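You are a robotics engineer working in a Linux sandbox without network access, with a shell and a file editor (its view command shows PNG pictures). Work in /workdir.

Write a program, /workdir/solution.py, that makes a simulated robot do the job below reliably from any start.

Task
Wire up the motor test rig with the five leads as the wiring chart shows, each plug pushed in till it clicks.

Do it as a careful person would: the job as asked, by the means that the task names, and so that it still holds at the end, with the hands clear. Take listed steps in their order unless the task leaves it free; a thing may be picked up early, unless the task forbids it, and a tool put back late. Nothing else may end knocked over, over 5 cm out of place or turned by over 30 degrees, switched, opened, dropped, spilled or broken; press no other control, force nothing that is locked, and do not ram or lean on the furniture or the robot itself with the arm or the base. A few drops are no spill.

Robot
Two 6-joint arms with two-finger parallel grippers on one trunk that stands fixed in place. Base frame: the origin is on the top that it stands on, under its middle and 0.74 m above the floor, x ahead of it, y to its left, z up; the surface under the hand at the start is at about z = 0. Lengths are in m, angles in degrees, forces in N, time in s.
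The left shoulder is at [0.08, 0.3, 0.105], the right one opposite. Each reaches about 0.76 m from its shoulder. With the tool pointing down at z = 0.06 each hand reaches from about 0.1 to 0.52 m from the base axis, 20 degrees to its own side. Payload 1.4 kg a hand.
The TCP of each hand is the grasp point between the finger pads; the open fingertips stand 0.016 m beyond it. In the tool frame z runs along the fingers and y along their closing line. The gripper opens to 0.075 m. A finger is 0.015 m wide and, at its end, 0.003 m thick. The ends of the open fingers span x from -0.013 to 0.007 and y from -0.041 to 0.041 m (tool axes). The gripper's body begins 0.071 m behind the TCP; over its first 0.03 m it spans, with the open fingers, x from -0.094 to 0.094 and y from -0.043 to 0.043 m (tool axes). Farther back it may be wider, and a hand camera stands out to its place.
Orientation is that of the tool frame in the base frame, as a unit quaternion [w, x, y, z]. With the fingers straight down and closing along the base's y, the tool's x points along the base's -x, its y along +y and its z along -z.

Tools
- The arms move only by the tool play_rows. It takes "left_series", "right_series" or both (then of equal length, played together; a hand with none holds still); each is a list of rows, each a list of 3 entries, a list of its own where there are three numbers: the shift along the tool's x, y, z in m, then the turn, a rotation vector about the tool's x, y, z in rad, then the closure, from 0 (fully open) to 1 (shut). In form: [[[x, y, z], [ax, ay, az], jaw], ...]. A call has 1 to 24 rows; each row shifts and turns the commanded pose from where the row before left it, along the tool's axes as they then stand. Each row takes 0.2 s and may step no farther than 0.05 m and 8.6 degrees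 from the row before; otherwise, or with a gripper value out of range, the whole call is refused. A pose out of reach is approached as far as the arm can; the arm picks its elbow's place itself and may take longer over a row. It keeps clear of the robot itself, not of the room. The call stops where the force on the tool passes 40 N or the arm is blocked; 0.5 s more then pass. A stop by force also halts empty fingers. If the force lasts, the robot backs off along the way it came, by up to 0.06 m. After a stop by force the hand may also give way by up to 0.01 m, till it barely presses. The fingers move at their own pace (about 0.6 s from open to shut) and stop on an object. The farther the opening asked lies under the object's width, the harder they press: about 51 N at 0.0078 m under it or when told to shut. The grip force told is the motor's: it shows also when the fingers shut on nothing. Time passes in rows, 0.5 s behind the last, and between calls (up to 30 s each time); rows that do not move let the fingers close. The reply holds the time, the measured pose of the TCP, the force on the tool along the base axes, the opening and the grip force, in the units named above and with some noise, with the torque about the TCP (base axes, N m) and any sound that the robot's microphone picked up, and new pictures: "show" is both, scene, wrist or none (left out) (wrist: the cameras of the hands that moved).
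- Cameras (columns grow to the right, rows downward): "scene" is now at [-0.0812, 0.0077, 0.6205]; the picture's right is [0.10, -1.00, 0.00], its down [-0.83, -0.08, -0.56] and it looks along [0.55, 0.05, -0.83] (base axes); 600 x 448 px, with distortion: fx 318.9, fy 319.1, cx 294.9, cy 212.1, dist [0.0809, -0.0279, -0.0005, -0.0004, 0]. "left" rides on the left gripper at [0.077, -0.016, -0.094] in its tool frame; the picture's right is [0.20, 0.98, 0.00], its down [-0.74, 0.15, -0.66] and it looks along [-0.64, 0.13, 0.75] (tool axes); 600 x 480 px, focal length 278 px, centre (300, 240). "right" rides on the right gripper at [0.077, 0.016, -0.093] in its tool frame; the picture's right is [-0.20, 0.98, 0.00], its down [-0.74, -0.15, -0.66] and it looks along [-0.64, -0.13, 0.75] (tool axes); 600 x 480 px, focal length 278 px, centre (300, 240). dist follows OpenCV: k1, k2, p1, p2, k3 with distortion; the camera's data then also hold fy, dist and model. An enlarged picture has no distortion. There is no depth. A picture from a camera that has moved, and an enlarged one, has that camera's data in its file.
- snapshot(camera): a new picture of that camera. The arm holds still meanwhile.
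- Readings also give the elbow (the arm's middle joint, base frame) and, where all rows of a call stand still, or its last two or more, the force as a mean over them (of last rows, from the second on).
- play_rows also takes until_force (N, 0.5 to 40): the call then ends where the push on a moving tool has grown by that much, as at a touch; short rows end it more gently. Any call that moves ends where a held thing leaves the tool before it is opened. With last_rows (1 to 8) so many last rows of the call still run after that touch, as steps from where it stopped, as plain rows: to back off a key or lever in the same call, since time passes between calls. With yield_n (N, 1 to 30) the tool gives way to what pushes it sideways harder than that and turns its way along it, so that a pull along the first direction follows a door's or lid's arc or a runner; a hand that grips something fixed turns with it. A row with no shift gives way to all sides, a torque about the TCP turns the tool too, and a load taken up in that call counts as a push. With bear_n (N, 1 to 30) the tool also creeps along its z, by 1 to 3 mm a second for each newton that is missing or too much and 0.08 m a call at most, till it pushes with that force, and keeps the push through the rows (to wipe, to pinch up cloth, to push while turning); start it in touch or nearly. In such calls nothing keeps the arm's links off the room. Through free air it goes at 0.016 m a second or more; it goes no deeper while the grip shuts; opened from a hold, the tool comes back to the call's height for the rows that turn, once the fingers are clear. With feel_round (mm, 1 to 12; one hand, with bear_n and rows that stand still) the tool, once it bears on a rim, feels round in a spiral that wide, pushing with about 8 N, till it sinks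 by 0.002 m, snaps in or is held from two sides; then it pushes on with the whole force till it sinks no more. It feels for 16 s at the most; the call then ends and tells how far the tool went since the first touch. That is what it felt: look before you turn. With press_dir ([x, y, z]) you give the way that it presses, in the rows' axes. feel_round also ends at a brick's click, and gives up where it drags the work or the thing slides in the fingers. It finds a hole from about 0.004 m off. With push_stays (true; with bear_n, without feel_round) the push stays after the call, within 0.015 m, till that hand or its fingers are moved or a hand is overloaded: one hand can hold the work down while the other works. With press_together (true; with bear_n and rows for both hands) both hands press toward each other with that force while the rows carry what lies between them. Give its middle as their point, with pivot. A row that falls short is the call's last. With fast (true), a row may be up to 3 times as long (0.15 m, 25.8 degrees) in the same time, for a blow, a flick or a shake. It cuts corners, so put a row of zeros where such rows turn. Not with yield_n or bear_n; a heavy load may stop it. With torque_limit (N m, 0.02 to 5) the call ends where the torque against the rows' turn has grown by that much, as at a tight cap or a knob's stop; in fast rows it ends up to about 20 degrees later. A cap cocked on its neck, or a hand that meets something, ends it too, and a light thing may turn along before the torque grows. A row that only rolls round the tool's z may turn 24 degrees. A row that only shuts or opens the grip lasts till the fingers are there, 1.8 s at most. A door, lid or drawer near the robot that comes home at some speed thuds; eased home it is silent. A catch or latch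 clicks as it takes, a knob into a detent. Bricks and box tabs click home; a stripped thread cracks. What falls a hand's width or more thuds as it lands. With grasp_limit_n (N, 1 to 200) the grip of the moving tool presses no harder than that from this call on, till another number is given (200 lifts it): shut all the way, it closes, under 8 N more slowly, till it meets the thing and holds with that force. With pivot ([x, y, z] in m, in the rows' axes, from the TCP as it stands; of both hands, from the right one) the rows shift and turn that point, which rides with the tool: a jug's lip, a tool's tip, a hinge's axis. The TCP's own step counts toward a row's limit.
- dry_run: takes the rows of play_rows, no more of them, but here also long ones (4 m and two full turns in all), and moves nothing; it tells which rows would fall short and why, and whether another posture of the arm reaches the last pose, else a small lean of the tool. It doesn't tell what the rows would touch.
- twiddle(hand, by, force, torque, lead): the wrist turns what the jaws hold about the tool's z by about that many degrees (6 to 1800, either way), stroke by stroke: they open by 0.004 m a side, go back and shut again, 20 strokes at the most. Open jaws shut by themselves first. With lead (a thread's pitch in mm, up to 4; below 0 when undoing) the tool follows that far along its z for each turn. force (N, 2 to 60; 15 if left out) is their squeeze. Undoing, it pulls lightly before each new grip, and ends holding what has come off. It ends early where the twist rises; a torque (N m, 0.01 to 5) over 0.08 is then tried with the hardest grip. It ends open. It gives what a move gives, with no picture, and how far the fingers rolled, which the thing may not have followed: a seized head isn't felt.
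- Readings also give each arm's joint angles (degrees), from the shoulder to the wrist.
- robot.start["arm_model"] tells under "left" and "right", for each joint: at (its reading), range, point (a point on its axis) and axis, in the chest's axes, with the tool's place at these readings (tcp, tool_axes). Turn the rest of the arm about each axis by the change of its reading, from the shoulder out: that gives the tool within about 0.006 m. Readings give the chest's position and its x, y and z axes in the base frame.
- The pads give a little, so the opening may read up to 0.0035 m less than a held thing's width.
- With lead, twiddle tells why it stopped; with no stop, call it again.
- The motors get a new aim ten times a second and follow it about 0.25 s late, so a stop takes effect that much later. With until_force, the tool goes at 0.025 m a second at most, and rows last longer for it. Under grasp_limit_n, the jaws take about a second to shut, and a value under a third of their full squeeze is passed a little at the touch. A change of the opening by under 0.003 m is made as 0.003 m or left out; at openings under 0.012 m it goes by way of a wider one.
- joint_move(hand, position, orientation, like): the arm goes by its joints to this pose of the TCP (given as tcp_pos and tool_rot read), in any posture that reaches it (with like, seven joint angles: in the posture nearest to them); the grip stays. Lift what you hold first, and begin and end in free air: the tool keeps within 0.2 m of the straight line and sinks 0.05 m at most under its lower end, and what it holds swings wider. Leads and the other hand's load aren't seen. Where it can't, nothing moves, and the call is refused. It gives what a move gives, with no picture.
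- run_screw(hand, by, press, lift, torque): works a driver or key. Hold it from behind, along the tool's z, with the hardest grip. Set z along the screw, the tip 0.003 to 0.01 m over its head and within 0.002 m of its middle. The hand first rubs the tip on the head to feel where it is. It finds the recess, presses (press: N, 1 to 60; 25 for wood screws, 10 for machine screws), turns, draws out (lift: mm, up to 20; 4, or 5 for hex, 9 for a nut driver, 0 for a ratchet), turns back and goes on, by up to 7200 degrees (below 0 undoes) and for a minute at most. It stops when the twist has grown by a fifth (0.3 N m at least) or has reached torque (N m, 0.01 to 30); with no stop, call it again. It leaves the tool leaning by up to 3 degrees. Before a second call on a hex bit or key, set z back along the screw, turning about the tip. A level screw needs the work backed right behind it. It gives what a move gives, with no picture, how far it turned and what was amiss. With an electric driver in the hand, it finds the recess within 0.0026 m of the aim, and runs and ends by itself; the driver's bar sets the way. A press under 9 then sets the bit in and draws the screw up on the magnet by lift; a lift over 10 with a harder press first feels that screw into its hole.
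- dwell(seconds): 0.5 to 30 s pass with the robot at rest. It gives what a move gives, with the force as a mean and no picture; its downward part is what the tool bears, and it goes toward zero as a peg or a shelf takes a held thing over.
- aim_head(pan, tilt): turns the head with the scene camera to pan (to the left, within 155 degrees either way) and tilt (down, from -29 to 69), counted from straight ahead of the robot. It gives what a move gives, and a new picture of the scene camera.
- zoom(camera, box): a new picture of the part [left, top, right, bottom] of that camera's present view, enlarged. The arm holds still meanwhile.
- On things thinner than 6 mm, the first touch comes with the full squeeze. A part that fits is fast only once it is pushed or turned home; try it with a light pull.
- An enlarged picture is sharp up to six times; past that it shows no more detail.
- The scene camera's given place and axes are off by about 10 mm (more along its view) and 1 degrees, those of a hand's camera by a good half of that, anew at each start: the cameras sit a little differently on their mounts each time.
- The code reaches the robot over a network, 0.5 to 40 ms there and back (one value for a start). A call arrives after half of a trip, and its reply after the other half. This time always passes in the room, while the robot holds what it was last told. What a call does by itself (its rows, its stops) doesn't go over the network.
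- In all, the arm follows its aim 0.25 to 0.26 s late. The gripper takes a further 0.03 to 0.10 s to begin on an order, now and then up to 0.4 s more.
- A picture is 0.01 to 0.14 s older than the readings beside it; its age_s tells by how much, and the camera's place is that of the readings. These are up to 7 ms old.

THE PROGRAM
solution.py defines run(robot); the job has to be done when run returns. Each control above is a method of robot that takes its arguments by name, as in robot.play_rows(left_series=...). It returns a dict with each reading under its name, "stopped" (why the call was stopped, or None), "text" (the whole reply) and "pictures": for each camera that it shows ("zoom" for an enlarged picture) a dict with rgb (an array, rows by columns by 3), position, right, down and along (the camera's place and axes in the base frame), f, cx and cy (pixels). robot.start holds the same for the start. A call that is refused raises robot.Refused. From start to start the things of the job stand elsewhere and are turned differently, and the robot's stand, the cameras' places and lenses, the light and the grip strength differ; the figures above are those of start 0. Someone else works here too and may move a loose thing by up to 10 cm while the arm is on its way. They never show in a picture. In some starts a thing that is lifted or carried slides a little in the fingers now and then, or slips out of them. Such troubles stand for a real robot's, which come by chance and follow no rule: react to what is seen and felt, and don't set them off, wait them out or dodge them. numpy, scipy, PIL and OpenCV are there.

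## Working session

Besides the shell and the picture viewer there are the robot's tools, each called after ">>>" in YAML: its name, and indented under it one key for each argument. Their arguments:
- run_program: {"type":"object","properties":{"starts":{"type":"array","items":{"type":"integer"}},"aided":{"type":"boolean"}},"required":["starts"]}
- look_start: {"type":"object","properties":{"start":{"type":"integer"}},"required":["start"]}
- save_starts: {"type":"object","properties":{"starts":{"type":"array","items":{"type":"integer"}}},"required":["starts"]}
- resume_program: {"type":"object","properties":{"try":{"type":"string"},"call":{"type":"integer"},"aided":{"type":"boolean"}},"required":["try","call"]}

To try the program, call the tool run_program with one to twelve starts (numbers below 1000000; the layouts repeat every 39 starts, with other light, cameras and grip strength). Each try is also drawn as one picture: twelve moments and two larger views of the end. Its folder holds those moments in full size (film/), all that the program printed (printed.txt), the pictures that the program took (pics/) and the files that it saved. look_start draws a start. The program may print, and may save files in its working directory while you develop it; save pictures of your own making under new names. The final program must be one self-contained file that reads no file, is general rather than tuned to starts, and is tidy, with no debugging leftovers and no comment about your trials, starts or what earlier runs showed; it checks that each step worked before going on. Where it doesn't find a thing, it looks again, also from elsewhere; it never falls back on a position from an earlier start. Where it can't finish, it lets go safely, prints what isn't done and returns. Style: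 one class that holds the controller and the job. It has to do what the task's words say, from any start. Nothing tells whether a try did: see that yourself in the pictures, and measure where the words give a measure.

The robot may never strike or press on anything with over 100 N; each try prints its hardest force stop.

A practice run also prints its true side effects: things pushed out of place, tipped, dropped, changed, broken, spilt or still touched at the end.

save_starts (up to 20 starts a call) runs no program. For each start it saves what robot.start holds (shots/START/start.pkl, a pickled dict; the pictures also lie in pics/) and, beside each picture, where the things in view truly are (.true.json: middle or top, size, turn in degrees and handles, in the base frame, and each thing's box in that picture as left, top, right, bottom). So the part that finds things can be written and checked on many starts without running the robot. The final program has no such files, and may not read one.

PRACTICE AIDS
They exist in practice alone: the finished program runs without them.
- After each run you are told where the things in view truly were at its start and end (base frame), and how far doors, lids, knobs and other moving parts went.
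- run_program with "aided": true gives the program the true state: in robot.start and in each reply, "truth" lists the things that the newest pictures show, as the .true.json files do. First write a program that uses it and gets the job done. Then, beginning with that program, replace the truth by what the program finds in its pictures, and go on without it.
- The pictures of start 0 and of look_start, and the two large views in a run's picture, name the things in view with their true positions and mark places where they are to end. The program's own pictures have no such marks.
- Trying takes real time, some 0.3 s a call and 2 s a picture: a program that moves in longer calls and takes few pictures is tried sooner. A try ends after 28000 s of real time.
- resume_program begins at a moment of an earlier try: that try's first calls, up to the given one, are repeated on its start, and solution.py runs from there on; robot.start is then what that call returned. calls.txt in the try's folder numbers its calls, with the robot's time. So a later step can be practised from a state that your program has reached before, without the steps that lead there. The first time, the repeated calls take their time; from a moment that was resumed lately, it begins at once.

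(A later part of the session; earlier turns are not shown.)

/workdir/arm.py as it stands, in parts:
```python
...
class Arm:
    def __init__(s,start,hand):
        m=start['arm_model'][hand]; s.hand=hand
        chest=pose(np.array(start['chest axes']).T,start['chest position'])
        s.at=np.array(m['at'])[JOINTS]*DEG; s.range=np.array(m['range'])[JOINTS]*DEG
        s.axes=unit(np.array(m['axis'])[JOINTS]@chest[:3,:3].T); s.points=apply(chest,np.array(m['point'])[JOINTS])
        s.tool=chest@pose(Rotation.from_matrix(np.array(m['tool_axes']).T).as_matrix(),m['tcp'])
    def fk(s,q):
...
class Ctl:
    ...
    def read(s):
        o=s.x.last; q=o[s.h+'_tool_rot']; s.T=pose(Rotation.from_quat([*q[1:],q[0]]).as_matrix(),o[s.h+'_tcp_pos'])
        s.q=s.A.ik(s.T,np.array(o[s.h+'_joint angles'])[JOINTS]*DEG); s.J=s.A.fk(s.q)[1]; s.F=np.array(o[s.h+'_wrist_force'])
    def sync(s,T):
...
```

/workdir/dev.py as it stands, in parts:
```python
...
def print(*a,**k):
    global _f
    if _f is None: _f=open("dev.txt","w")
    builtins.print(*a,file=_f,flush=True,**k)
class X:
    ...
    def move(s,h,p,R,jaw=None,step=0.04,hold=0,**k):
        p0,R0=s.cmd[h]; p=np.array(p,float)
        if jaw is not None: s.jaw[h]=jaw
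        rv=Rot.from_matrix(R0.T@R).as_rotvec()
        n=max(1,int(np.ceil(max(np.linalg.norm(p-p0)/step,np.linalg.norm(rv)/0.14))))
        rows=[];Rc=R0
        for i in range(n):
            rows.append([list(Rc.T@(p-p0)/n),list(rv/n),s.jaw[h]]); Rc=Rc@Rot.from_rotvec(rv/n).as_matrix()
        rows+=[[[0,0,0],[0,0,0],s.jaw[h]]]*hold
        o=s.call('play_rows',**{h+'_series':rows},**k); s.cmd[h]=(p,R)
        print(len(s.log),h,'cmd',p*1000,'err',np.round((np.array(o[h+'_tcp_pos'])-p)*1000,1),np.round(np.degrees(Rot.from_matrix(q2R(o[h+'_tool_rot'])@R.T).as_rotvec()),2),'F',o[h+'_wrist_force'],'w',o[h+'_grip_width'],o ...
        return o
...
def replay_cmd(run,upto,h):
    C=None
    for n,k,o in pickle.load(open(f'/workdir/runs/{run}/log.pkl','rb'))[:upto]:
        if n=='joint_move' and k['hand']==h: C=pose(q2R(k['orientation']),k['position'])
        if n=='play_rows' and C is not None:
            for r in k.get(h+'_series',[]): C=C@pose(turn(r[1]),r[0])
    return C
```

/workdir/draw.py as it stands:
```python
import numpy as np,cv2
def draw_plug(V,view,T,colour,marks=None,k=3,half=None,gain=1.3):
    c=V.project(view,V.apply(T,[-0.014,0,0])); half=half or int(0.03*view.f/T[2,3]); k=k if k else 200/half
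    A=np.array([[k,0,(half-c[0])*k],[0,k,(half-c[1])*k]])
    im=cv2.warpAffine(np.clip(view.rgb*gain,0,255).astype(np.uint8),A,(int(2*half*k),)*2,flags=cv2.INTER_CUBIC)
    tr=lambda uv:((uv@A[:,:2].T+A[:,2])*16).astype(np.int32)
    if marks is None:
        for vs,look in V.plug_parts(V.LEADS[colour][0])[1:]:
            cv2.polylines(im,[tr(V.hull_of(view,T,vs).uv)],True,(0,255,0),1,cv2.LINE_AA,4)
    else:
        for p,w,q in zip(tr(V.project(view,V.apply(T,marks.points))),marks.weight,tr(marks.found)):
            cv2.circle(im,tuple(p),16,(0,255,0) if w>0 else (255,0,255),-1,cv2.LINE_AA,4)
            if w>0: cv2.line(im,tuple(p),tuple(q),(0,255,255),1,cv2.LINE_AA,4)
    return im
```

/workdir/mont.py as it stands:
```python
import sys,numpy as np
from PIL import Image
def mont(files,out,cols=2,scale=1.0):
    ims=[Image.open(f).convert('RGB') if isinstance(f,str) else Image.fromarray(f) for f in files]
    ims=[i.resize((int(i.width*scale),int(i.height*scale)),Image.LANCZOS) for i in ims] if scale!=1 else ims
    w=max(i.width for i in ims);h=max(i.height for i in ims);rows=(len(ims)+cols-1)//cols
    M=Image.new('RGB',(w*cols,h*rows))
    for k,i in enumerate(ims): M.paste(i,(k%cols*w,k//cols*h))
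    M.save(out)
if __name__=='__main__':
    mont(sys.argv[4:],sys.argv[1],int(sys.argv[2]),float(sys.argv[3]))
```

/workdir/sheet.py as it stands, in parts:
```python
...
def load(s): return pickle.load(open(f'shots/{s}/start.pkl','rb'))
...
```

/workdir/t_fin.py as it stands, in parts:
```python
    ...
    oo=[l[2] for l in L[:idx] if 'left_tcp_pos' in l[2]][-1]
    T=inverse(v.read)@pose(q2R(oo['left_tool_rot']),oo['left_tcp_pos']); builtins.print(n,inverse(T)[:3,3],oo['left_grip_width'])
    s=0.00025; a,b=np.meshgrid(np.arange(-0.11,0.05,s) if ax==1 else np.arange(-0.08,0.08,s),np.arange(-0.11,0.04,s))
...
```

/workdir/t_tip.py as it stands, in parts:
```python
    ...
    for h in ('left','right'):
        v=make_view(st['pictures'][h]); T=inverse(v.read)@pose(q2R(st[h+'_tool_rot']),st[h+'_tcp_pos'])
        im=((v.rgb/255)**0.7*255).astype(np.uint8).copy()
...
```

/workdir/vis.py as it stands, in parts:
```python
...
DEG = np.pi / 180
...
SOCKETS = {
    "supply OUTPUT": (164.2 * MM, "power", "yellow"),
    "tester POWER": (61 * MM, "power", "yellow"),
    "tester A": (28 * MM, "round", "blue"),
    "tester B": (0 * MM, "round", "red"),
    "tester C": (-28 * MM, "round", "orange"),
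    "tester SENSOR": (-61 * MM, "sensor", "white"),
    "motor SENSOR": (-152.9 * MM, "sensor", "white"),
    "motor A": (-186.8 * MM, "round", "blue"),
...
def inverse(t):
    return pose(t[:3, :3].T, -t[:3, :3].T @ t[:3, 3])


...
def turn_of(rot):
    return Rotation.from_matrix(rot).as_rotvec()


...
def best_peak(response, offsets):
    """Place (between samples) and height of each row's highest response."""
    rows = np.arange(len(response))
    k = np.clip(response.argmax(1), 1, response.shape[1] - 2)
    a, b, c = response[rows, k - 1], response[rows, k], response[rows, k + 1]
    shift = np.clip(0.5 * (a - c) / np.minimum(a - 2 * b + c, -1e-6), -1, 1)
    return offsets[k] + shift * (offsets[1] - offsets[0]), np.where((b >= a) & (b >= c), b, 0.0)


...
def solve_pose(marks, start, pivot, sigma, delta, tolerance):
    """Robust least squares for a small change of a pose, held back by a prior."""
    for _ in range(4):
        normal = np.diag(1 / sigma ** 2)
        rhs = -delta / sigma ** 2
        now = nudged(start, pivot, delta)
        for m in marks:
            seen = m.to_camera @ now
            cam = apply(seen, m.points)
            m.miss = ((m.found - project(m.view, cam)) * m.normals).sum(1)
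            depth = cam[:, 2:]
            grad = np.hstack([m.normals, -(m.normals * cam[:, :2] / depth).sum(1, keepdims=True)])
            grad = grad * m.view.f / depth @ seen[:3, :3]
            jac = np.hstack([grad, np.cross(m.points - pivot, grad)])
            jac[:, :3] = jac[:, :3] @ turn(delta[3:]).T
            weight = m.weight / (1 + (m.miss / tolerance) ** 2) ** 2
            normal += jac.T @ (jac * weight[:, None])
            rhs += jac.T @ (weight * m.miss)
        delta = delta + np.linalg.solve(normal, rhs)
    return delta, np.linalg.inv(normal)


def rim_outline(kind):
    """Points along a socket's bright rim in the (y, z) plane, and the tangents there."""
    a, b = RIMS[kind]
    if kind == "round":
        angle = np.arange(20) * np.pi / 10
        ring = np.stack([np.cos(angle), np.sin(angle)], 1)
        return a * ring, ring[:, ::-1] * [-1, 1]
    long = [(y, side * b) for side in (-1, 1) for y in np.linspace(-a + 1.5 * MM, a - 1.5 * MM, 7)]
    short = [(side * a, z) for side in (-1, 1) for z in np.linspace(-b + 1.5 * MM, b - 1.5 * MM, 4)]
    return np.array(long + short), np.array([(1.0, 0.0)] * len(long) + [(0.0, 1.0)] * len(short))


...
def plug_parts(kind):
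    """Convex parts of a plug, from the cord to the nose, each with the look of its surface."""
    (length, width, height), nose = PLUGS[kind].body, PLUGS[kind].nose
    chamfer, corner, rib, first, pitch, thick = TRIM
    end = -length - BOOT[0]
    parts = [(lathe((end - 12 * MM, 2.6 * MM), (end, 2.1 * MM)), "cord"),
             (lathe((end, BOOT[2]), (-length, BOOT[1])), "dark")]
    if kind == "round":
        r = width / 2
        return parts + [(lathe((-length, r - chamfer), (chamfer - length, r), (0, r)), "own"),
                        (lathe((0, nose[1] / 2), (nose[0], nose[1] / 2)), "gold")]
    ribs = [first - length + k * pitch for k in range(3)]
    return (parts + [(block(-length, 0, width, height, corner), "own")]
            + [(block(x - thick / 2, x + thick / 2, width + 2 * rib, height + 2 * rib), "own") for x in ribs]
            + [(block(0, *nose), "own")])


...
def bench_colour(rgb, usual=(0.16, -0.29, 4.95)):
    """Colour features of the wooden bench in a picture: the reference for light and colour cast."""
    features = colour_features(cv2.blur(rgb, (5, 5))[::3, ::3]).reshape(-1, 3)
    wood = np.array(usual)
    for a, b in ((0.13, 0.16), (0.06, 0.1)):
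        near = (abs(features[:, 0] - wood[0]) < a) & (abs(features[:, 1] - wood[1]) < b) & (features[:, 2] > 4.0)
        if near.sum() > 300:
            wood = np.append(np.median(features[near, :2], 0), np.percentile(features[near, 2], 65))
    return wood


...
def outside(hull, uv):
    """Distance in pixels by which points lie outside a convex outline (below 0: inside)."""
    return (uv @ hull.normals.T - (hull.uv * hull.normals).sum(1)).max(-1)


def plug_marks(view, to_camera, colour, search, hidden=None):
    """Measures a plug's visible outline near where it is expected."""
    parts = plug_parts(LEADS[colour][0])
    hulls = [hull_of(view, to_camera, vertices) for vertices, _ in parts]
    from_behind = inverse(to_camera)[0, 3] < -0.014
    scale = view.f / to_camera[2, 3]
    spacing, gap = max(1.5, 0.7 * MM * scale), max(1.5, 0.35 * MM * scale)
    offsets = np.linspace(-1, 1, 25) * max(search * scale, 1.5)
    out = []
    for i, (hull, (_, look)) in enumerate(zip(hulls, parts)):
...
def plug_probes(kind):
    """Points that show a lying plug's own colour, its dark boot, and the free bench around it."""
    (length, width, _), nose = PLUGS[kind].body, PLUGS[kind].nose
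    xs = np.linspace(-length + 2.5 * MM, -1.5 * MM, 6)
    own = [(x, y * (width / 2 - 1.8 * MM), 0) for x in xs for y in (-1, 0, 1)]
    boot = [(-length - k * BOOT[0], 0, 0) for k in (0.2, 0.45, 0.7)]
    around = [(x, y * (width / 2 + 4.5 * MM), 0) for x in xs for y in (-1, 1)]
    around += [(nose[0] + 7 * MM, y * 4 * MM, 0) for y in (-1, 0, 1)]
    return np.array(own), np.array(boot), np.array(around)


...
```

View /workdir/tmp/m.png

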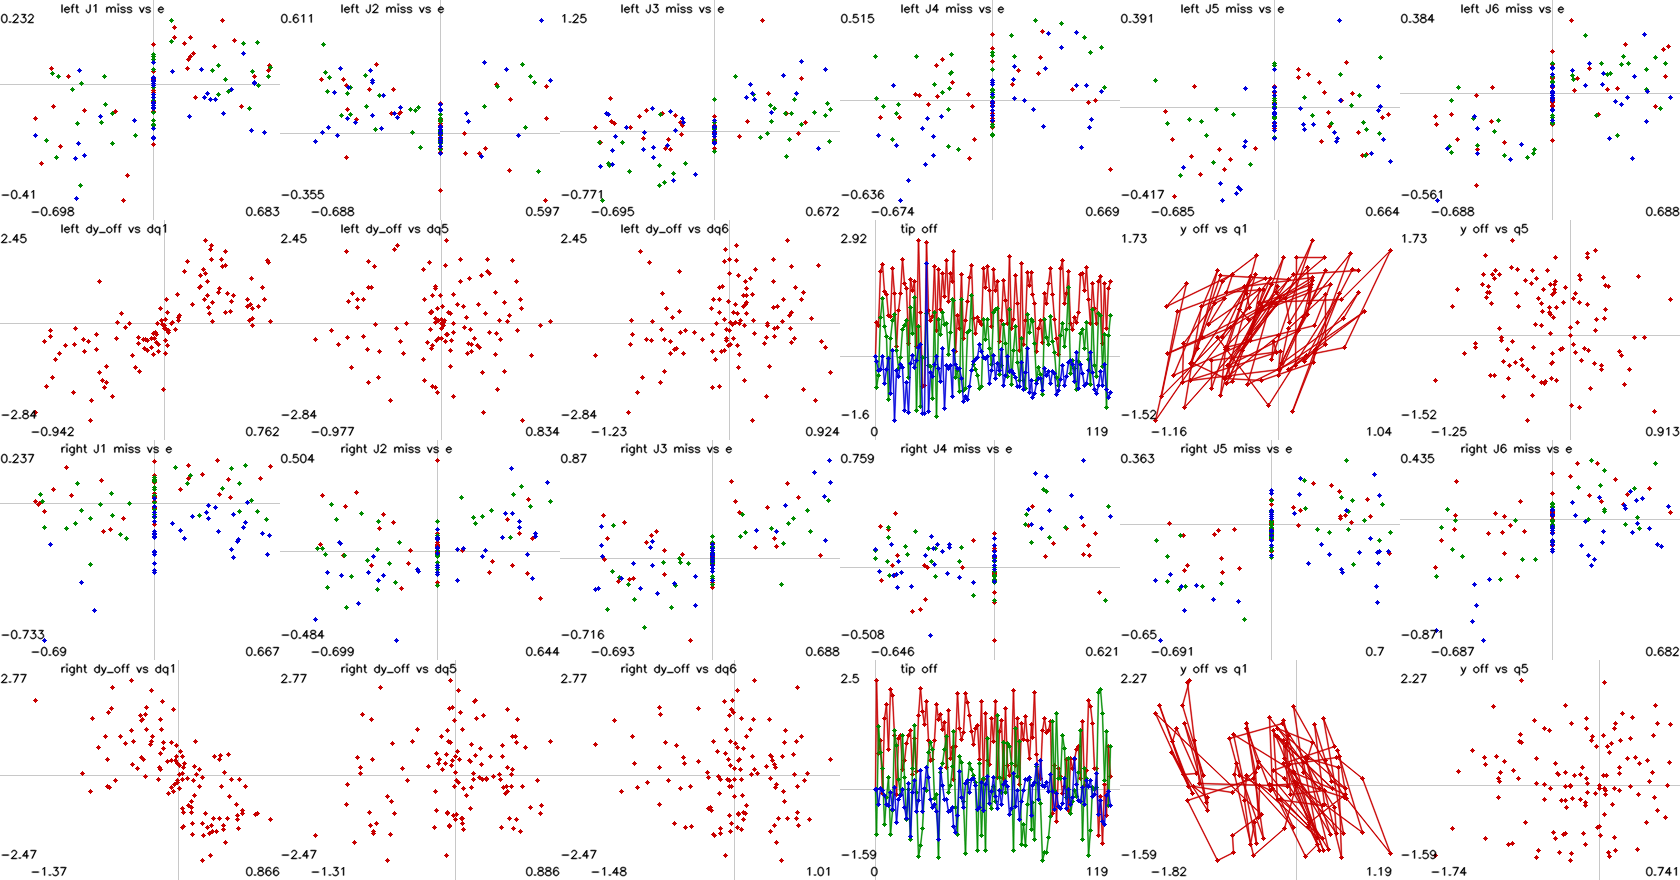

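```bash
cd /workdir
python3 - <<'EOF'
import pickle,glob
from arm import *
np.set_printoptions(precision=2,suppress=True,linewidth=200)
data=pickle.load(open('runs/015_start0/id.pkl','rb'))
for h,D in data.items():
    M=[inverse(d['T'])@d['cam'] for d in D]
    print(np.mean([m[:3,3] for m in M],0)*1e3,np.std([m[:3,3] for m in M],0)*1e3,np.std([turn_of(m[:3,:3]@M[0][:3,:3].T) for m in M],0)/DEG)
EOF
cat t_plug.py | sed -n 1,61p
```

```text
[ 77.85 -16.75 -91.9 ] [0.19 0.19 0.19] [0.05 0.05 0.05]
[ 77.95  15.66 -93.05] [0.18 0.18 0.15] [0.05 0.04 0.04]
import vis as V
from vis import *
from draw import *
from mont import mont
import pickle,time,glob,json
from scipy.optimize import least_squares
from scipy.sparse import lil_matrix
np.set_printoptions(precision=2,suppress=True,linewidth=200)
res=pickle.load(open('tmp/rig.pkl','rb'))
data=[]
for s in (0,2,11,15,19,23,28,32):
    log=pickle.load(open(f'runs/006_start{s}/log.pkl','rb'))
    r=res[s,'scene']; rig=pose(turn([0,0,turn_of(r.pose[:3,:3])[2]]),[*r.pose[:2,3],0])
    for i in (11,13,16,18,26,28):
        w=make_view(list(log[i][2]['pictures'].values())[0]); z=make_view(log[i+1][2]['pictures']['zoom'])
        q=fit_rig([w],rig,apply(inverse(rig),apply(w.read,[0,-0.02,0.12])),np.array([.015,.015,.015,.07,.07,.07]),0.045)
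        ok=q is not None and (q.agree>0.8).sum()>=3
        M=inverse(z.read)@(q.pose if ok else rig)
        cam=inverse(M); d=cam[:3,:3]@[(300-z.centre[0])/z.f,(240-z.centre[1])/z.f,1]; c=cam[:3,3]-d*cam[2,3]/d[2]
        for col in LEADS:
            for sc,T in spot_plugs(z,M,col,c[:2],(0.09,0.09)):
                if sc<1.0 or T[0,3]>0 or not in_picture(z,project(z,apply(M@T,[[.012,0,0],[-.04,0,0],[-.02,.012,0],[-.02,-.012,0]]))).all(): continue
                if s==28 and col=='white': T=T@pose(turn([np.pi/2,0,0]),[0,0,.002])
                data.append([s,col,z,M@T,cam,ok])
print(len(data))
names=[('round',0),('round',3),('round',4)]+[(k,j) for k in('power','sensor') for j in range(6)]
def get(): return np.concatenate([np.concatenate([PLUGS[k].body,PLUGS[k].nose]) for k in PLUGS]+[BOOT,TRIM])/MM
def put(p):
    for i,k in enumerate(PLUGS): PLUGS[k].body[:]=p[6*i:6*i+3]*MM; PLUGS[k].nose[:]=p[6*i+3:6*i+6]*MM
    BOOT[:]=p[18:21]*MM; TRIM[:]=p[21:27]*MM
PLUGS['round'].nose[0]=9*MM;PLUGS['round'].body[0]=27*MM;BOOT[0]=8*MM
for it in range(3):
    fits=[]
    for d in data:
        s,col,z,T,cam,ok=d
        sg=np.array([.005,.005,.005,.1 if LEADS[col][0]!='round' else 1e-4,.1,.2])
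        f=fit_plug(z,T,col,sg,np.array([4,3,2,1.5,1,0.7,0.7])*MM)
        if f.agree>0.55: fits.append((d,f)); d[3]=f.pose
    print(len(fits),np.mean([f.agree for d,f in fits]))
    p0=get();n=len(p0)
    def fun(x):
        p=p0+x[:n];p[1]=p[2]=12;p[5]=p[4];put(p)
        parts={k:plug_parts(k) for k in PLUGS};out=[]
        for i,(d,f) in enumerate(fits):
            T=nudged(f.pose,np.array([-.014,0,0]),x[n+6*i:n+6*i+6]*[MM,MM,MM,DEG,DEG,DEG]);m=f.marks;g=m.weight>0;r=np.zeros(len(g))
            for j,(vs,_) in enumerate(parts[LEADS[d[1]][0]]):
                k=m.part==j
                if k.any(): r[k]=(m.found[k]*m.normals[k]).sum(1)-(m.normals[k]@project(d[2],apply(T,vs)).T).max(1)
            out.append(r[g])
        out.append(np.array([p[0]+p[3]-36,p[6]+p[9]-32,p[12]+p[15]-32])*3);out.append(x[:n]*0.3);out.append(x[n:]*0.03)
        return np.concatenate(out)
    N=n+6*len(fits);J=lil_matrix((len(fun(np.zeros(N))),N),dtype=int);a=0
    for i,(d,f) in enumerate(fits): c=(f.marks.weight>0).sum();J[a:a+c,:n]=1;J[a:a+c,n+6*i:n+6*i+6]=1;a+=c
    J[a:a+3,:n]=1;a+=3
    for i in range(N):J[a+i,i]=1
    r=least_squares(fun,np.zeros(N),jac_sparsity=J,loss='soft_l1',f_scale=0.4,max_nfev=12,diff_step=None,x_scale='jac',tr_options=dict(atol=1e-8,btol=1e-8,maxiter=500))
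    fun(r.x);p=get();print(p[:6],p[6:12],p[12:18],p[18:21],p[21:],np.median(abs(r.fun)))
for k in PLUGS:
    A=np.array([[*(d[4]@f.pose)[:3,3]*1000,*Rotation.from_matrix((d[4]@f.pose)[:3,:3]).as_euler('xyz',degrees=True)] for d,f in fits if d[5] and LEADS[d[1]][0]==k and d[0]!=28])
    print(k,len(A),'z,roll,pitch med',np.median(A[:,2:5],0),'sd',A[:,2:5].std(0))
mont([draw_plug(V,d[2],f.pose,d[1],f.marks,k=0) for d,f in fits[::7]][:10],'tmp/a.png',5,0.9)
```

```bash
cd /workdir; cat > part1.py <<'EOF'
"""Wires the motor test rig: finds each plug, takes it by its rear and pushes it straight into its socket."""
import itertools
from types import SimpleNamespace as Record

import cv2
import numpy as np
from scipy.spatial.transform import Rotation

MM = 0.001
DEG = np.pi / 180
AHEAD, LEFT, UP = np.eye(3)

# Rig frame: origin on the bench under the tester's socket B, x into the boxes, y to the left, z up.
# Each socket has its y, and the colour of the lead that the wiring chart gives it.
SOCKETS = {
    "supply OUTPUT": (164.2 * MM, "yellow"),
    "tester POWER": (61 * MM, "yellow"),
    "tester A": (28 * MM, "blue"),
    "tester B": (0 * MM, "red"),
    "tester C": (-28 * MM, "orange"),
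    "tester SENSOR": (-61 * MM, "white"),
    "motor SENSOR": (-152.9 * MM, "white"),
    "motor A": (-186.8 * MM, "blue"),
    "motor B": (-214.7 * MM, "red"),
    "motor C": (-242.7 * MM, "orange"),
}
SOCKET_Z, LABEL_Z = 34.5 * MM, 49.8 * MM
BOXES = np.array([[(0, 135, 0), (62, 194, 62)], [(0, -82, 0), (62, 82, 62)], [(0, -260, 0), (62, -130, 58)]]) * MM
MOTOR = np.array([[(10, -171, 58), (52, -162, 104)], [(13, -245, 58), (50, -143, 100)]]) * MM
FOOT, RIM_WIDTH, TEXEL = 0.6 * MM, 0.7 * MM, 0.25 * MM

# Plug frame: origin at the shoulder that meets the socket's face, x towards the nose, y across the wide side.
# Body and nose are (length, width, height); rim is the half size of the bright line round the plug's socket.
ROUND = Record(body=np.array([26.7, 12, 12]) * MM, nose=np.array([9.3, 5.2, 5.2]) * MM, rim=(3.55 * MM, 3.55 * MM))
POWER = Record(body=np.array([24.2, 18, 10.9]) * MM, nose=np.array([7.3, 13.4, 6.3]) * MM, rim=(7.8 * MM, 3.9 * MM))
SENSOR = Record(body=np.array([24.4, 15, 9.7]) * MM, nose=np.array([7.3, 9.9, 3.4]) * MM, rim=(5.95 * MM, 2.65 * MM))
PLUGS = {"yellow": POWER, "white": SENSOR, "blue": ROUND, "red": ROUND, "orange": ROUND}
# Colours as log(R/G) and log(B/G) beyond those of the bench.
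TINTS = {"yellow": (0.06, -1.25), "white": (-0.16, 0.27), "blue": (-0.82, 0.9), "red": (1.06, 0.28),
         "orange": (0.57, -0.6), "brass": (0.12, -0.75)}

# A finger is a fin whose front edge slopes forward, so a plug is held by its rear, with the hand leaning back.
HEEL = np.array([7, 0, 16]) * MM
TILT, OVERHANG = 30 * DEG, 24 * MM
FULL_OPENING = 75 * MM

# The six joints among the seven readings, their stiffness (N m / rad) and the lag that their friction causes.
JOINTS = [0, 1, 3, 4, 5, 6]
STIFFNESS = np.array([80.0, 80, 80, 15, 15, 15])
LAG = np.array([0.35, 1.15, 0.9, 0.8, 0.7, 0.65]) * DEG


class Setback(Exception):
    """A step did not work out; the job goes on from a fresh look."""


# Geometry

def pose(rot=np.eye(3), pos=(0, 0, 0)):
    out = np.eye(4)
    out[:3, :3], out[:3, 3] = rot, pos
    return out


def shift(pos):
    return pose(pos=pos)


def inverse(t):
    return pose(t[:3, :3].T, -t[:3, :3].T @ t[:3, 3])


def apply(t, points):
    return np.asarray(points, float) @ t[:3, :3].T + t[:3, 3]


def turn(vector):
    return Rotation.from_rotvec(vector).as_matrix()


def turn_of(rot):
    return Rotation.from_matrix(rot).as_rotvec()


def unit(v):
    return v / np.maximum(np.linalg.norm(v, axis=-1, keepdims=True), 1e-12)


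def ramp(x, low, high):
    return np.clip((x - low) / (high - low), 0, 1)


def nudged(start, pivot, delta):
    """A pose shifted and turned about a pivot, all given in its own axes."""
    rot = turn(delta[3:])
    return start @ pose(rot, pivot + delta[:3] - rot @ pivot)


def twist(start, end):
    return np.concatenate([end[:3, 3] - start[:3, 3], turn_of(end[:3, :3] @ start[:3, :3].T)])


def heading(t):
    return np.arctan2(t[1, 0], t[0, 0])


def levelled(t):
    return pose(turn(heading(t) * UP), t[:3, 3])


def hand_pose(pos, yaw=0.0, tilt=0.0):
    """Fingers down, then swung forward by tilt, in a hand that faces along yaw."""
    return pose(turn(yaw * UP) @ turn(-tilt * LEFT) @ np.diag([-1.0, 1, -1]), pos)


def grip_pose(colour, tilt=TILT, overhang=OVERHANG):
    """Where the tool has to be, in a plug's frame, to hold it."""
    return hand_pose((-overhang, 0, -PLUGS[colour].body[2] / 2), 0, tilt) @ shift(-HEEL)


def seat_of(socket):
    return shift((0, SOCKETS[socket][0], SOCKET_Z))


def plug_for(socket):
    return PLUGS[SOCKETS[socket][1]]


# Arm kinematics

def make_chain(start, hand):
    model = start["arm_model"][hand]
    chest = pose(np.array(start["chest axes"]).T, start["chest position"])
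    tool = pose(Rotation.from_matrix(np.array(model["tool_axes"]).T).as_matrix(), model["tcp"])
    return Record(at=np.array(model["at"])[JOINTS] * DEG, limits=np.array(model["range"])[JOINTS] * DEG,
                  axes=unit(np.array(model["axis"])[JOINTS] @ chest[:3, :3].T),
                  points=apply(chest, np.array(model["point"])[JOINTS]), tool=chest @ tool)


def forward(chain, joints):
    """The tool's pose and Jacobian at these joint angles."""
    link, axes, points = np.eye(4), [], []
    for axis, point, rot in zip(chain.axes, chain.points, turn(chain.axes * (joints - chain.at)[:, None])):
        axes.append(link[:3, :3] @ axis)
        points.append(apply(link, point))
        link = link @ pose(rot, point - rot @ point)
    tool = link @ chain.tool
    return tool, np.vstack([np.cross(axes, tool[:3, 3] - np.array(points)).T, np.transpose(axes)])


def joints_for(chain, tool, joints):
    """Joint angles near the given ones that reach a pose, and by how much they miss it."""
    for _ in range(30):
        now, jacobian = forward(chain, joints)
        miss = twist(now, tool)
        if abs(miss).max() < 1e-6:
            break
        step = np.linalg.solve(jacobian.T @ jacobian + 1e-6 * np.eye(6), jacobian.T @ miss)
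        joints = joints + step * min(1, 0.4 / abs(step).max())
    return joints, np.linalg.norm(miss)


def slack(chain, tool):
    """How far (rad) the joints stay from their limits, and the elbow from being straight, at a pose."""
    joints, miss = joints_for(chain, tool, chain.at)
    room = np.minimum(joints - chain.limits[:, 0], chain.limits[:, 1] - joints)
    return min(room.min(), joints[2] - 20 * DEG) if miss < 1e-4 else -1.0


# Pictures

def colour_features(rgb):
    level = np.log(np.maximum(rgb, 0) + 6)
    return np.stack([level[..., 0] - level[..., 1], level[..., 2] - level[..., 1], level.max(-1)], -1)


def bench_colour(rgb, usual=(0.16, -0.29, 4.95)):
    """Colour features of the wooden bench in a picture: the reference for light and colour cast."""
    features = colour_features(cv2.blur(rgb, (5, 5))[::3, ::3]).reshape(-1, 3)
    wood = np.array(usual)
    for a, b in ((0.13, 0.16), (0.06, 0.1)):
        near = (abs(features[:, 0] - wood[0]) < a) & (abs(features[:, 1] - wood[1]) < b) & (features[:, 2] > 4.0)
        if near.sum() > 300:
            wood = np.append(np.median(features[near, :2], 0), np.percentile(features[near, 2], 65))
    return wood


def likeness(rgb, wood, look):
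    """How much (0 to 1) colours look like a lead's colour, like brass, like black rubber or like a finger."""
    features = colour_features(rgb) - wood
    chroma, level = features[..., :2], features[..., 2]
    off_grey = np.linalg.norm(chroma - TINTS["white"], axis=-1)
    if look == "white":
        return ramp(off_grey, 0.24, 0.1) * ramp(level, -0.6, -0.35)
    if look == "rubber":
        return ramp(off_grey, 0.36, 0.2) * ramp(level, -0.45, -0.75)
    if look == "finger":
        return ramp(off_grey, 0.32, 0.18) * ramp(level, -0.1, -0.4)
    own = np.array(TINTS[look])
    along = chroma @ own / (own @ own)
    angle = abs(np.arctan2(chroma @ [-own[1], own[0]], chroma @ own))
    return ramp(along, 0.3, 0.65) * ramp(angle, 0.5, 0.3) * ramp(level, -1.5, -1.1)


def make_view(picture, correction=np.eye(4)):
    axes = Rotation.from_matrix(np.array([picture["right"], picture["down"], picture["along"]]).T).as_matrix()
    rgb = picture["rgb"].astype(np.float32)
    camera = pose(axes, picture["position"]) @ correction
    return Record(rgb=rgb, soft=cv2.GaussianBlur(rgb, (0, 0), 0.7), pale=rgb.min(2), wood=bench_colour(rgb),
                  f=picture["f"], centre=np.array([picture["cx"], picture["cy"]]) - 0.5,
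                  camera=camera, to_camera=inverse(camera))


def project(view, points):
    return points[..., :2] / np.maximum(points[..., 2:], 0.01) * view.f + view.centre


def pixels(view, frame, points):
    """Where points, given in a frame, show in a view."""
    return project(view, apply(view.to_camera @ frame, points))


def in_picture(view, uv, margin=0.0):
    height, width = view.rgb.shape[:2]
    return (uv >= margin).all(-1) & (uv <= np.array([width, height]) - 1 - margin).all(-1)


def sample(image, uv):
    uv = np.clip(uv, -2000, 4000).astype(np.float32)
    return cv2.remap(image, uv[..., 0], uv[..., 1], cv2.INTER_LINEAR, borderMode=cv2.BORDER_REPLICATE)


def best_peak(response, offsets):
    """Place (between samples) and height of each row's highest response."""
    rows = np.arange(len(response))
    k = np.clip(response.argmax(1), 1, response.shape[1] - 2)
    a, b, c = response[rows, k - 1], response[rows, k], response[rows, k + 1]
    between = np.clip(0.5 * (a - c) / np.minimum(a - 2 * b + c, -1e-6), -1, 1)
    return offsets[k] + between * (offsets[1] - offsets[0]), np.where((b >= a) & (b >= c), b, 0.0)


def point_marks(view, points, found, weight, owner):
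    """Marks that tie model points to pixels in both directions."""
    return Record(view=view, points=np.repeat(points, 2, 0), normals=np.tile(np.eye(2), (len(points), 1)),
                  found=np.repeat(found, 2, 0), weight=np.repeat(weight, 2), owner=np.repeat(owner, 2))


def solve_pose(marks, start, pivot, sigma, delta, tolerance):
    """Robust least squares for a small change of a pose, held back by a prior."""
    for _ in range(4):
        normal = np.diag(1 / sigma ** 2)
        rhs = -delta / sigma ** 2
        now = nudged(start, pivot, delta)
        for m in marks:
            seen = m.view.to_camera @ now
            cam = apply(seen, m.points)
            m.miss = ((m.found - project(m.view, cam)) * m.normals).sum(1)
            depth = cam[:, 2:]
            grad = np.hstack([m.normals, -(m.normals * cam[:, :2] / depth).sum(1, keepdims=True)])
            grad = grad * m.view.f / depth @ seen[:3, :3]
            jacobian = np.hstack([grad @ turn(delta[3:]).T, np.cross(m.points - pivot, grad)])
            weight = m.weight / (1 + (m.miss / tolerance) ** 2) ** 2
            normal += jacobian.T @ (jacobian * weight[:, None])
            rhs += jacobian.T @ (weight * m.miss)
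        delta = delta + np.linalg.solve(normal, rhs)
    return delta


# Finding the rig

def on_face(y, z):
    y, z = np.broadcast_arrays(y, z)
    return np.stack([0 * y, y, z], -1)


def face_patch(view, rig, y, z, half, step=TEXEL):
    """The boxes' front plane round (y, z) as seen square-on, and whether each texel is in the picture."""
    ys, zs = (np.arange(-round(h / step), round(h / step) + 1) * step for h in half)
    uv = pixels(view, rig, on_face(y + ys, z + zs[:, None]))
    return sample(view.pale, uv), in_picture(view, uv, 2)


def learn_labels(views, rig):
    """Cuts the lettering over each socket out of the views; a word is kept whole and in three parts."""
    labels = []
    for socket, (y, _) in SOCKETS.items():
        view = min(views, key=lambda v: np.linalg.norm(pixels(v, rig, on_face(y, LABEL_Z)) - (300, 224)))
        if plug_for(socket) is ROUND:
            cuts = [(y, (5.5 * MM, 5.5 * MM), True, True)]
        else:
            cuts = [(y, (13.5 * MM, 4.5 * MM), True, False)]
            cuts += [(y + k * 7.5 * MM, (4.5 * MM, 4 * MM), False, True) for k in (-1, 0, 1)]
        for at, half, coarse, fine in cuts:
            patch = cv2.GaussianBlur(face_patch(view, rig, at, LABEL_Z, half)[0], (0, 0), 0.8)
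            labels.append(Record(socket=socket, y=at, half=np.array(half), patch=patch, coarse=coarse, fine=fine))
    return labels


def match_label(view, rig, label, search):
    """How well a label matches at each offset within the search range."""
    patch, inside = face_patch(view, rig, label.y, LABEL_Z, label.half + search)
    if not inside.any():
        return None
    patch = cv2.GaussianBlur(patch, (0, 0), 1.5)
    size = label.patch.shape[::-1]
    spread = cv2.blur(patch ** 2, size) - cv2.blur(patch, size) ** 2
    valid = (cv2.blur(inside.astype(np.float32), size) > 0.99) & (spread > 25)
    a, b = size[1] // 2, size[0] // 2
    return cv2.matchTemplate(patch, label.patch, cv2.TM_CCOEFF_NORMED) * valid[a:-a, b:-b]


def peaks_of(score, least, size=21):
    rows, columns = np.nonzero((score > least) & (score == cv2.dilate(score, np.ones((size, size)))))
    return sorted(zip(score[rows, columns], rows, columns), reverse=True)


def landmark_candidates(view, rig, labels, rims, reach):
    """Spots on the front plane that look like a rim or a label: (model place, seen place, score), as y + iz."""
    found = []
    for label in labels:
        score = match_label(view, rig, label, reach) if label.coarse else None
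        for value, row, column in peaks_of(score, 0.55)[:3] if score is not None else ():
            at = complex(label.y, LABEL_Z)
            found.append((at, at + complex(column - len(score) // 2, row - len(score) // 2) * TEXEL, value))
    step, middle = 0.4 * MM, complex(-0.035, SOCKET_Z)
    flat, inside = face_patch(view, rig, middle.real, middle.imag, (0.225 + reach, reach + 6 * MM), step)
    flat = cv2.GaussianBlur(flat, (0, 0), 0.7)
    valid = inside & (cv2.blur(flat ** 2, (21, 15)) - cv2.blur(flat, (21, 15)) ** 2 > 9)
    for plug in (ROUND, POWER, SENSOR):
        a, b = plug.rim
        best = np.zeros_like(flat)
        for sy, sz in ((1, 1), (0.9, 0.86), (1.1, 1.14)):
            ny, nz = int((a + 3 * MM) / step), int((b + 2.6 * MM) / step)
            ty, tz = np.meshgrid(np.arange(-ny, ny + 1) * step / sy, np.arange(-nz, nz + 1) * step / sz)
            away = np.hypot(ty, tz) - a if plug is ROUND else np.maximum(abs(ty) - a, abs(tz) - b)
            template = np.exp(-0.5 * (away / (0.55 * MM)) ** 2) - 0.15 * (away < 0)
            score = cv2.matchTemplate(flat, template.astype(np.float32), cv2.TM_CCOEFF_NORMED)
            best = np.maximum(best, np.pad(score, ((nz, nz), (ny, ny))))
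        for value, row, column in peaks_of(best * valid, 0.5)[:10]:
            seen = middle + complex(column - flat.shape[1] // 2, row - flat.shape[0] // 2) * step
            places = [complex(SOCKETS[s][0], SOCKET_Z) for s in rims if plug_for(s) is plug]
            found += [(at, seen, value) for at in places if abs(at - seen) < 1.4 * reach]
    return found


def match_landmarks(view, rig, labels, rims, reach):
    """The largest set of landmark candidates that fit the rig's layout together, as marks."""
    found = landmark_candidates(view, rig, labels, rims, reach)
    if len(found) < 2:
        return None
    model, seen, score = (np.array(column) for column in zip(*found))
    best, chosen = 0.0, None
    for i, j in itertools.combinations(range(len(found)), 2):
        span = model[j] - model[i]
        if not 0 < abs(span) < 0.16:
            continue
        gain = (seen[j] - seen[i]) / span
        if not 0.8 < abs(gain) < 1.25 or abs(np.angle(gain)) > 10 * DEG:
            continue
        far = np.minimum(abs(model - model[i]), abs(model - model[j]))
        off = abs(seen[i] + gain * (model - model[i]) - seen) / (2 * MM + 0.06 * far)
        hit = off < 1
        total = ((score - 0.3) * (1 - 0.3 * off ** 2))[hit].sum() - 0.15 * (abs(seen[i] - model[i]) / reach) ** 2
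        if total > best:
            best, chosen = total, hit
    if chosen is None:
        return None
    points, spots = (on_face(c[chosen].real, c[chosen].imag) for c in (model, seen))
    return point_marks(view, points, pixels(view, rig, spots), np.ones(len(points)), np.zeros(len(points)))


def label_marks(view, rig, labels, search):
    """Measures the labels near where they are expected."""
    rows = []
    for label in labels:
        score = match_label(view, rig, label, search + 2 * TEXEL) if label.fine else None
        if score is None or score.max() < 0.7:
            continue
        row, column = np.unravel_index(score.argmax(), score.shape)
        offsets = (np.arange(len(score)) - len(score) // 2) * TEXEL
        (dy, dz), heights = best_peak(np.array([score[row], score[:, column]]), offsets)
        if heights.all():
            found = pixels(view, rig, on_face(label.y + dy, LABEL_Z + dz))
            rows.append((on_face(label.y, LABEL_Z), found, 2 + 14 * ramp(score.max(), 0.75, 0.92), label.socket))
    return point_marks(view, *(np.array(column) for column in zip(*rows))) if rows else None


def rim_outline(plug):
    """Points along a socket's bright rim in the (y, z) plane, and the tangents there."""
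    a, b = plug.rim
    if plug is ROUND:
        angle = np.arange(20) * np.pi / 10
        ring = np.stack([np.cos(angle), np.sin(angle)], 1)
        return a * ring, ring[:, ::-1] * [-1, 1]
    long = [(y, side * b) for side in (-1, 1) for y in np.linspace(-a + 1.5 * MM, a - 1.5 * MM, 6)]
    short = [(side * a, z) for side in (-1, 1) for z in np.linspace(-b + 1.5 * MM, b - 1.5 * MM, 4)]
    return np.array(long + short), np.array([(1.0, 0.0)] * len(long) + [(0.0, 1.0)] * len(short))


def edge_marks(view, rig, rims, search):
    """Measures the open sockets' rims and the boxes' lower edges near where they are expected."""
    points, tangents, owner = [], [], []
    for socket in rims:
        outline, tangent = rim_outline(plug_for(socket))
        points.append(on_face(*(outline + [SOCKETS[socket][0], SOCKET_Z]).T))
        tangents.append(on_face(*tangent.T))
        owner += [socket] * len(outline)
    for low, high in BOXES[:, :, 1]:
        ys = np.arange(low + 5 * MM, high - 5 * MM, 4 * MM)
        points.append(on_face(ys, FOOT) + FOOT * AHEAD)
        tangents.append(np.tile(LEFT, (len(ys), 1)))
        owner += ["foot"] * len(ys)
    points, tangents, owner = np.vstack(points), np.vstack(tangents), np.array(owner)
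    cam = apply(view.to_camera @ rig, points)
    uv = project(view, cam)
    keep = in_picture(view, uv, 5) & (cam[:, 2] > 0.04)
    if keep.sum() < 8:
        return None
    points, tangents, owner, cam, uv = (a[keep] for a in (points, tangents, owner, cam, uv))
    normals = unit(pixels(view, rig, points + MM * tangents) - uv)[:, ::-1] * [-1, 1]
    below = pixels(view, rig, points - MM * UP) - uv
    normals *= np.where((normals * below).sum(1) < 0, -1, 1)[:, None]
    scale = view.f / np.median(cam[:, 2])
    width = max(1.5, 0.9 * RIM_WIDTH * scale)
    offsets = np.linspace(-1, 1, 25) * max(search * scale, 1.5)
    line = uv[:, None] + offsets[:, None] * normals[:, None]
    pale = cv2.GaussianBlur(view.pale, (0, 0), 0.4 * width)
    red = cv2.GaussianBlur(np.log(view.rgb[..., 0] + 20), (0, 0), 0.8)
    middle, before, after = (sample(pale, line + k * width * normals[:, None]) for k in (0, -1, 1))
    ridge = np.where(middle > np.maximum(before, after), (middle - 0.5 * (before + after)) / (middle + 15), 0)
    step = sample(red, line + normals[:, None]) - sample(red, line - normals[:, None])
    foot = owner == "foot"
    offset, strength = best_peak(np.where(foot[:, None], step, ridge), offsets)
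    good = strength > np.where(foot, 0.12, 0.08)
    for socket in rims:
        good[owner == socket] &= good[owner == socket].sum() >= 11
    return Record(view=view, points=points, normals=normals, found=uv + offset[:, None] * normals,
                  weight=good * np.where(foot, 0.5, 3.0), owner=owner)


def fit_rig(views, start, labels, rims, pivot, sigma, reach=0.0):
    """The rig's pose, with the rims and labels that confirm it. With reach it is first sought that far round."""
    delta = np.zeros(6)
    if reach:
        marks = [m for m in (match_landmarks(view, start, labels, rims, reach) for view in views) if m]
        for tolerance in (300, 10, 3):
            delta = solve_pose(marks, start, pivot, sigma, delta, tolerance)
    for search, tolerance in ((3 * MM, 6), (1.5 * MM, 2), (1.2 * MM, 1), (0.8 * MM, 0.8)):
        rig = nudged(start, pivot, delta)
        edges = [m for m in (edge_marks(view, rig, rims, search) for view in views) if m]
        words = [m for m in (label_marks(view, rig, labels, search) for view in views) if m]
        delta = solve_pose(edges + words, start, pivot, sigma, delta, tolerance)
    good_rims = {s for m in edges for s in rims if ((m.owner == s) & (m.weight > 0) & (abs(m.miss) < 0.9)).sum() >= 13}
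    good_labels = {str(s) for m in words for s in m.owner[::2][abs(m.miss).reshape(-1, 2).max(1) < 1.2]}
    return Record(pose=nudged(start, pivot, delta), rims=good_rims, labels=good_labels, edges=edges, words=words)


# Finding plugs

def lathe(*rings):
    angle = np.arange(32) * np.pi / 16
    return np.vstack([np.stack([x + 0 * angle, r * np.cos(angle), r * np.sin(angle)], 1) for x, r in rings])


def block(back, front, width, height, radius=0.0):
    signs = np.array(list(itertools.product((-1, 1), repeat=3)))
    ways = unit(np.array(list(itertools.product((0, 1), repeat=3))[1:], float))
    corner = np.array([front - back, width, height]) / 2 - radius + radius * ways
    return (signs[:, None] * corner).reshape(-1, 3) + [(front + back) / 2, 0, 0]


def plug_parts(colour):
    """Convex parts of a plug, from the cord to the nose, each with the look of its surface."""
    (length, width, height), nose = PLUGS[colour].body, PLUGS[colour].nose
    end = -length - 8.6 * MM
    parts = [(lathe((end - 12 * MM, 2.6 * MM), (end, 2.1 * MM)), "cord"),
             (lathe((end, 2.3 * MM), (-length, 3.2 * MM)), "rubber")]
    if PLUGS[colour] is ROUND:
        radius, chamfer = width / 2, 1.8 * MM
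        return parts + [(lathe((-length, radius - chamfer), (chamfer - length, radius), (0, radius)), colour),
                        (lathe((0, nose[1] / 2), (nose[0], nose[1] / 2)), "brass")]
    ribs = [block(x - 0.4 * MM, x + 0.4 * MM, width + 0.3 * MM, height + 0.3 * MM)
            for x in np.array([2.45, 5.5, 8.55]) * MM - length]
    return parts + [(p, colour) for p in (block(-length, 0, width, height, 1.2 * MM), *ribs, block(0, *nose))]


def hull_of(view, frame, vertices):
    uv = pixels(view, frame, vertices)
    order = cv2.convexHull(uv.astype(np.float32), returnPoints=False)[:, 0]
    order = order[np.linalg.norm(np.roll(uv[order], -1, 0) - uv[order], axis=1) > 1e-3]
    edges = np.roll(uv[order], -1, 0) - uv[order]
    normals = unit(edges[:, ::-1] * [1, -1])
    normals *= np.sign(((uv[order] - uv.mean(0)) * normals).sum())
    return Record(vertices=vertices[order], uv=uv[order], normals=normals, lengths=np.linalg.norm(edges, axis=1))


def outside(hull, uv):
    """Distance in pixels by which points lie outside a convex outline (below 0: inside)."""
    return (uv @ hull.normals.T - (hull.uv * hull.normals).sum(1)).max(-1)


def behind_fingers(view, points):
    """Which points (base frame) the fingers hide from the hand's camera, or all but hide."""
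    eye, points = (apply(inverse(view.tool), p) for p in (view.camera[:3, 3], points))
    hidden = np.zeros(len(points), bool)
    for x in (HEEL[0], 0.0):
        at = eye + (points - eye) * np.minimum((x + 0.5 * MM - eye[0]) / (points[:, :1] - eye[0]), 1)
        beside = abs(at[:, 1]) - view.opening / 2
        thick = 4 * MM + 0.25 * (HEEL[2] - at[:, 2])
        hidden |= (at[:, 0] < HEEL[0] + MM) & (at[:, 2] < HEEL[2] + MM) & (beside > -0.8 * MM) & (beside < thick)
    return hidden


def plug_marks(view, plug, colour, search):
    """Measures a plug's visible outline near where it is expected."""
    parts = plug_parts(colour)
    hulls = [hull_of(view, plug, vertices) for vertices, _ in parts]
    from_behind = (inverse(plug) @ view.camera)[0, 3] < -14 * MM
    scale = view.f / max((view.to_camera @ plug)[2, 3], 0.03)
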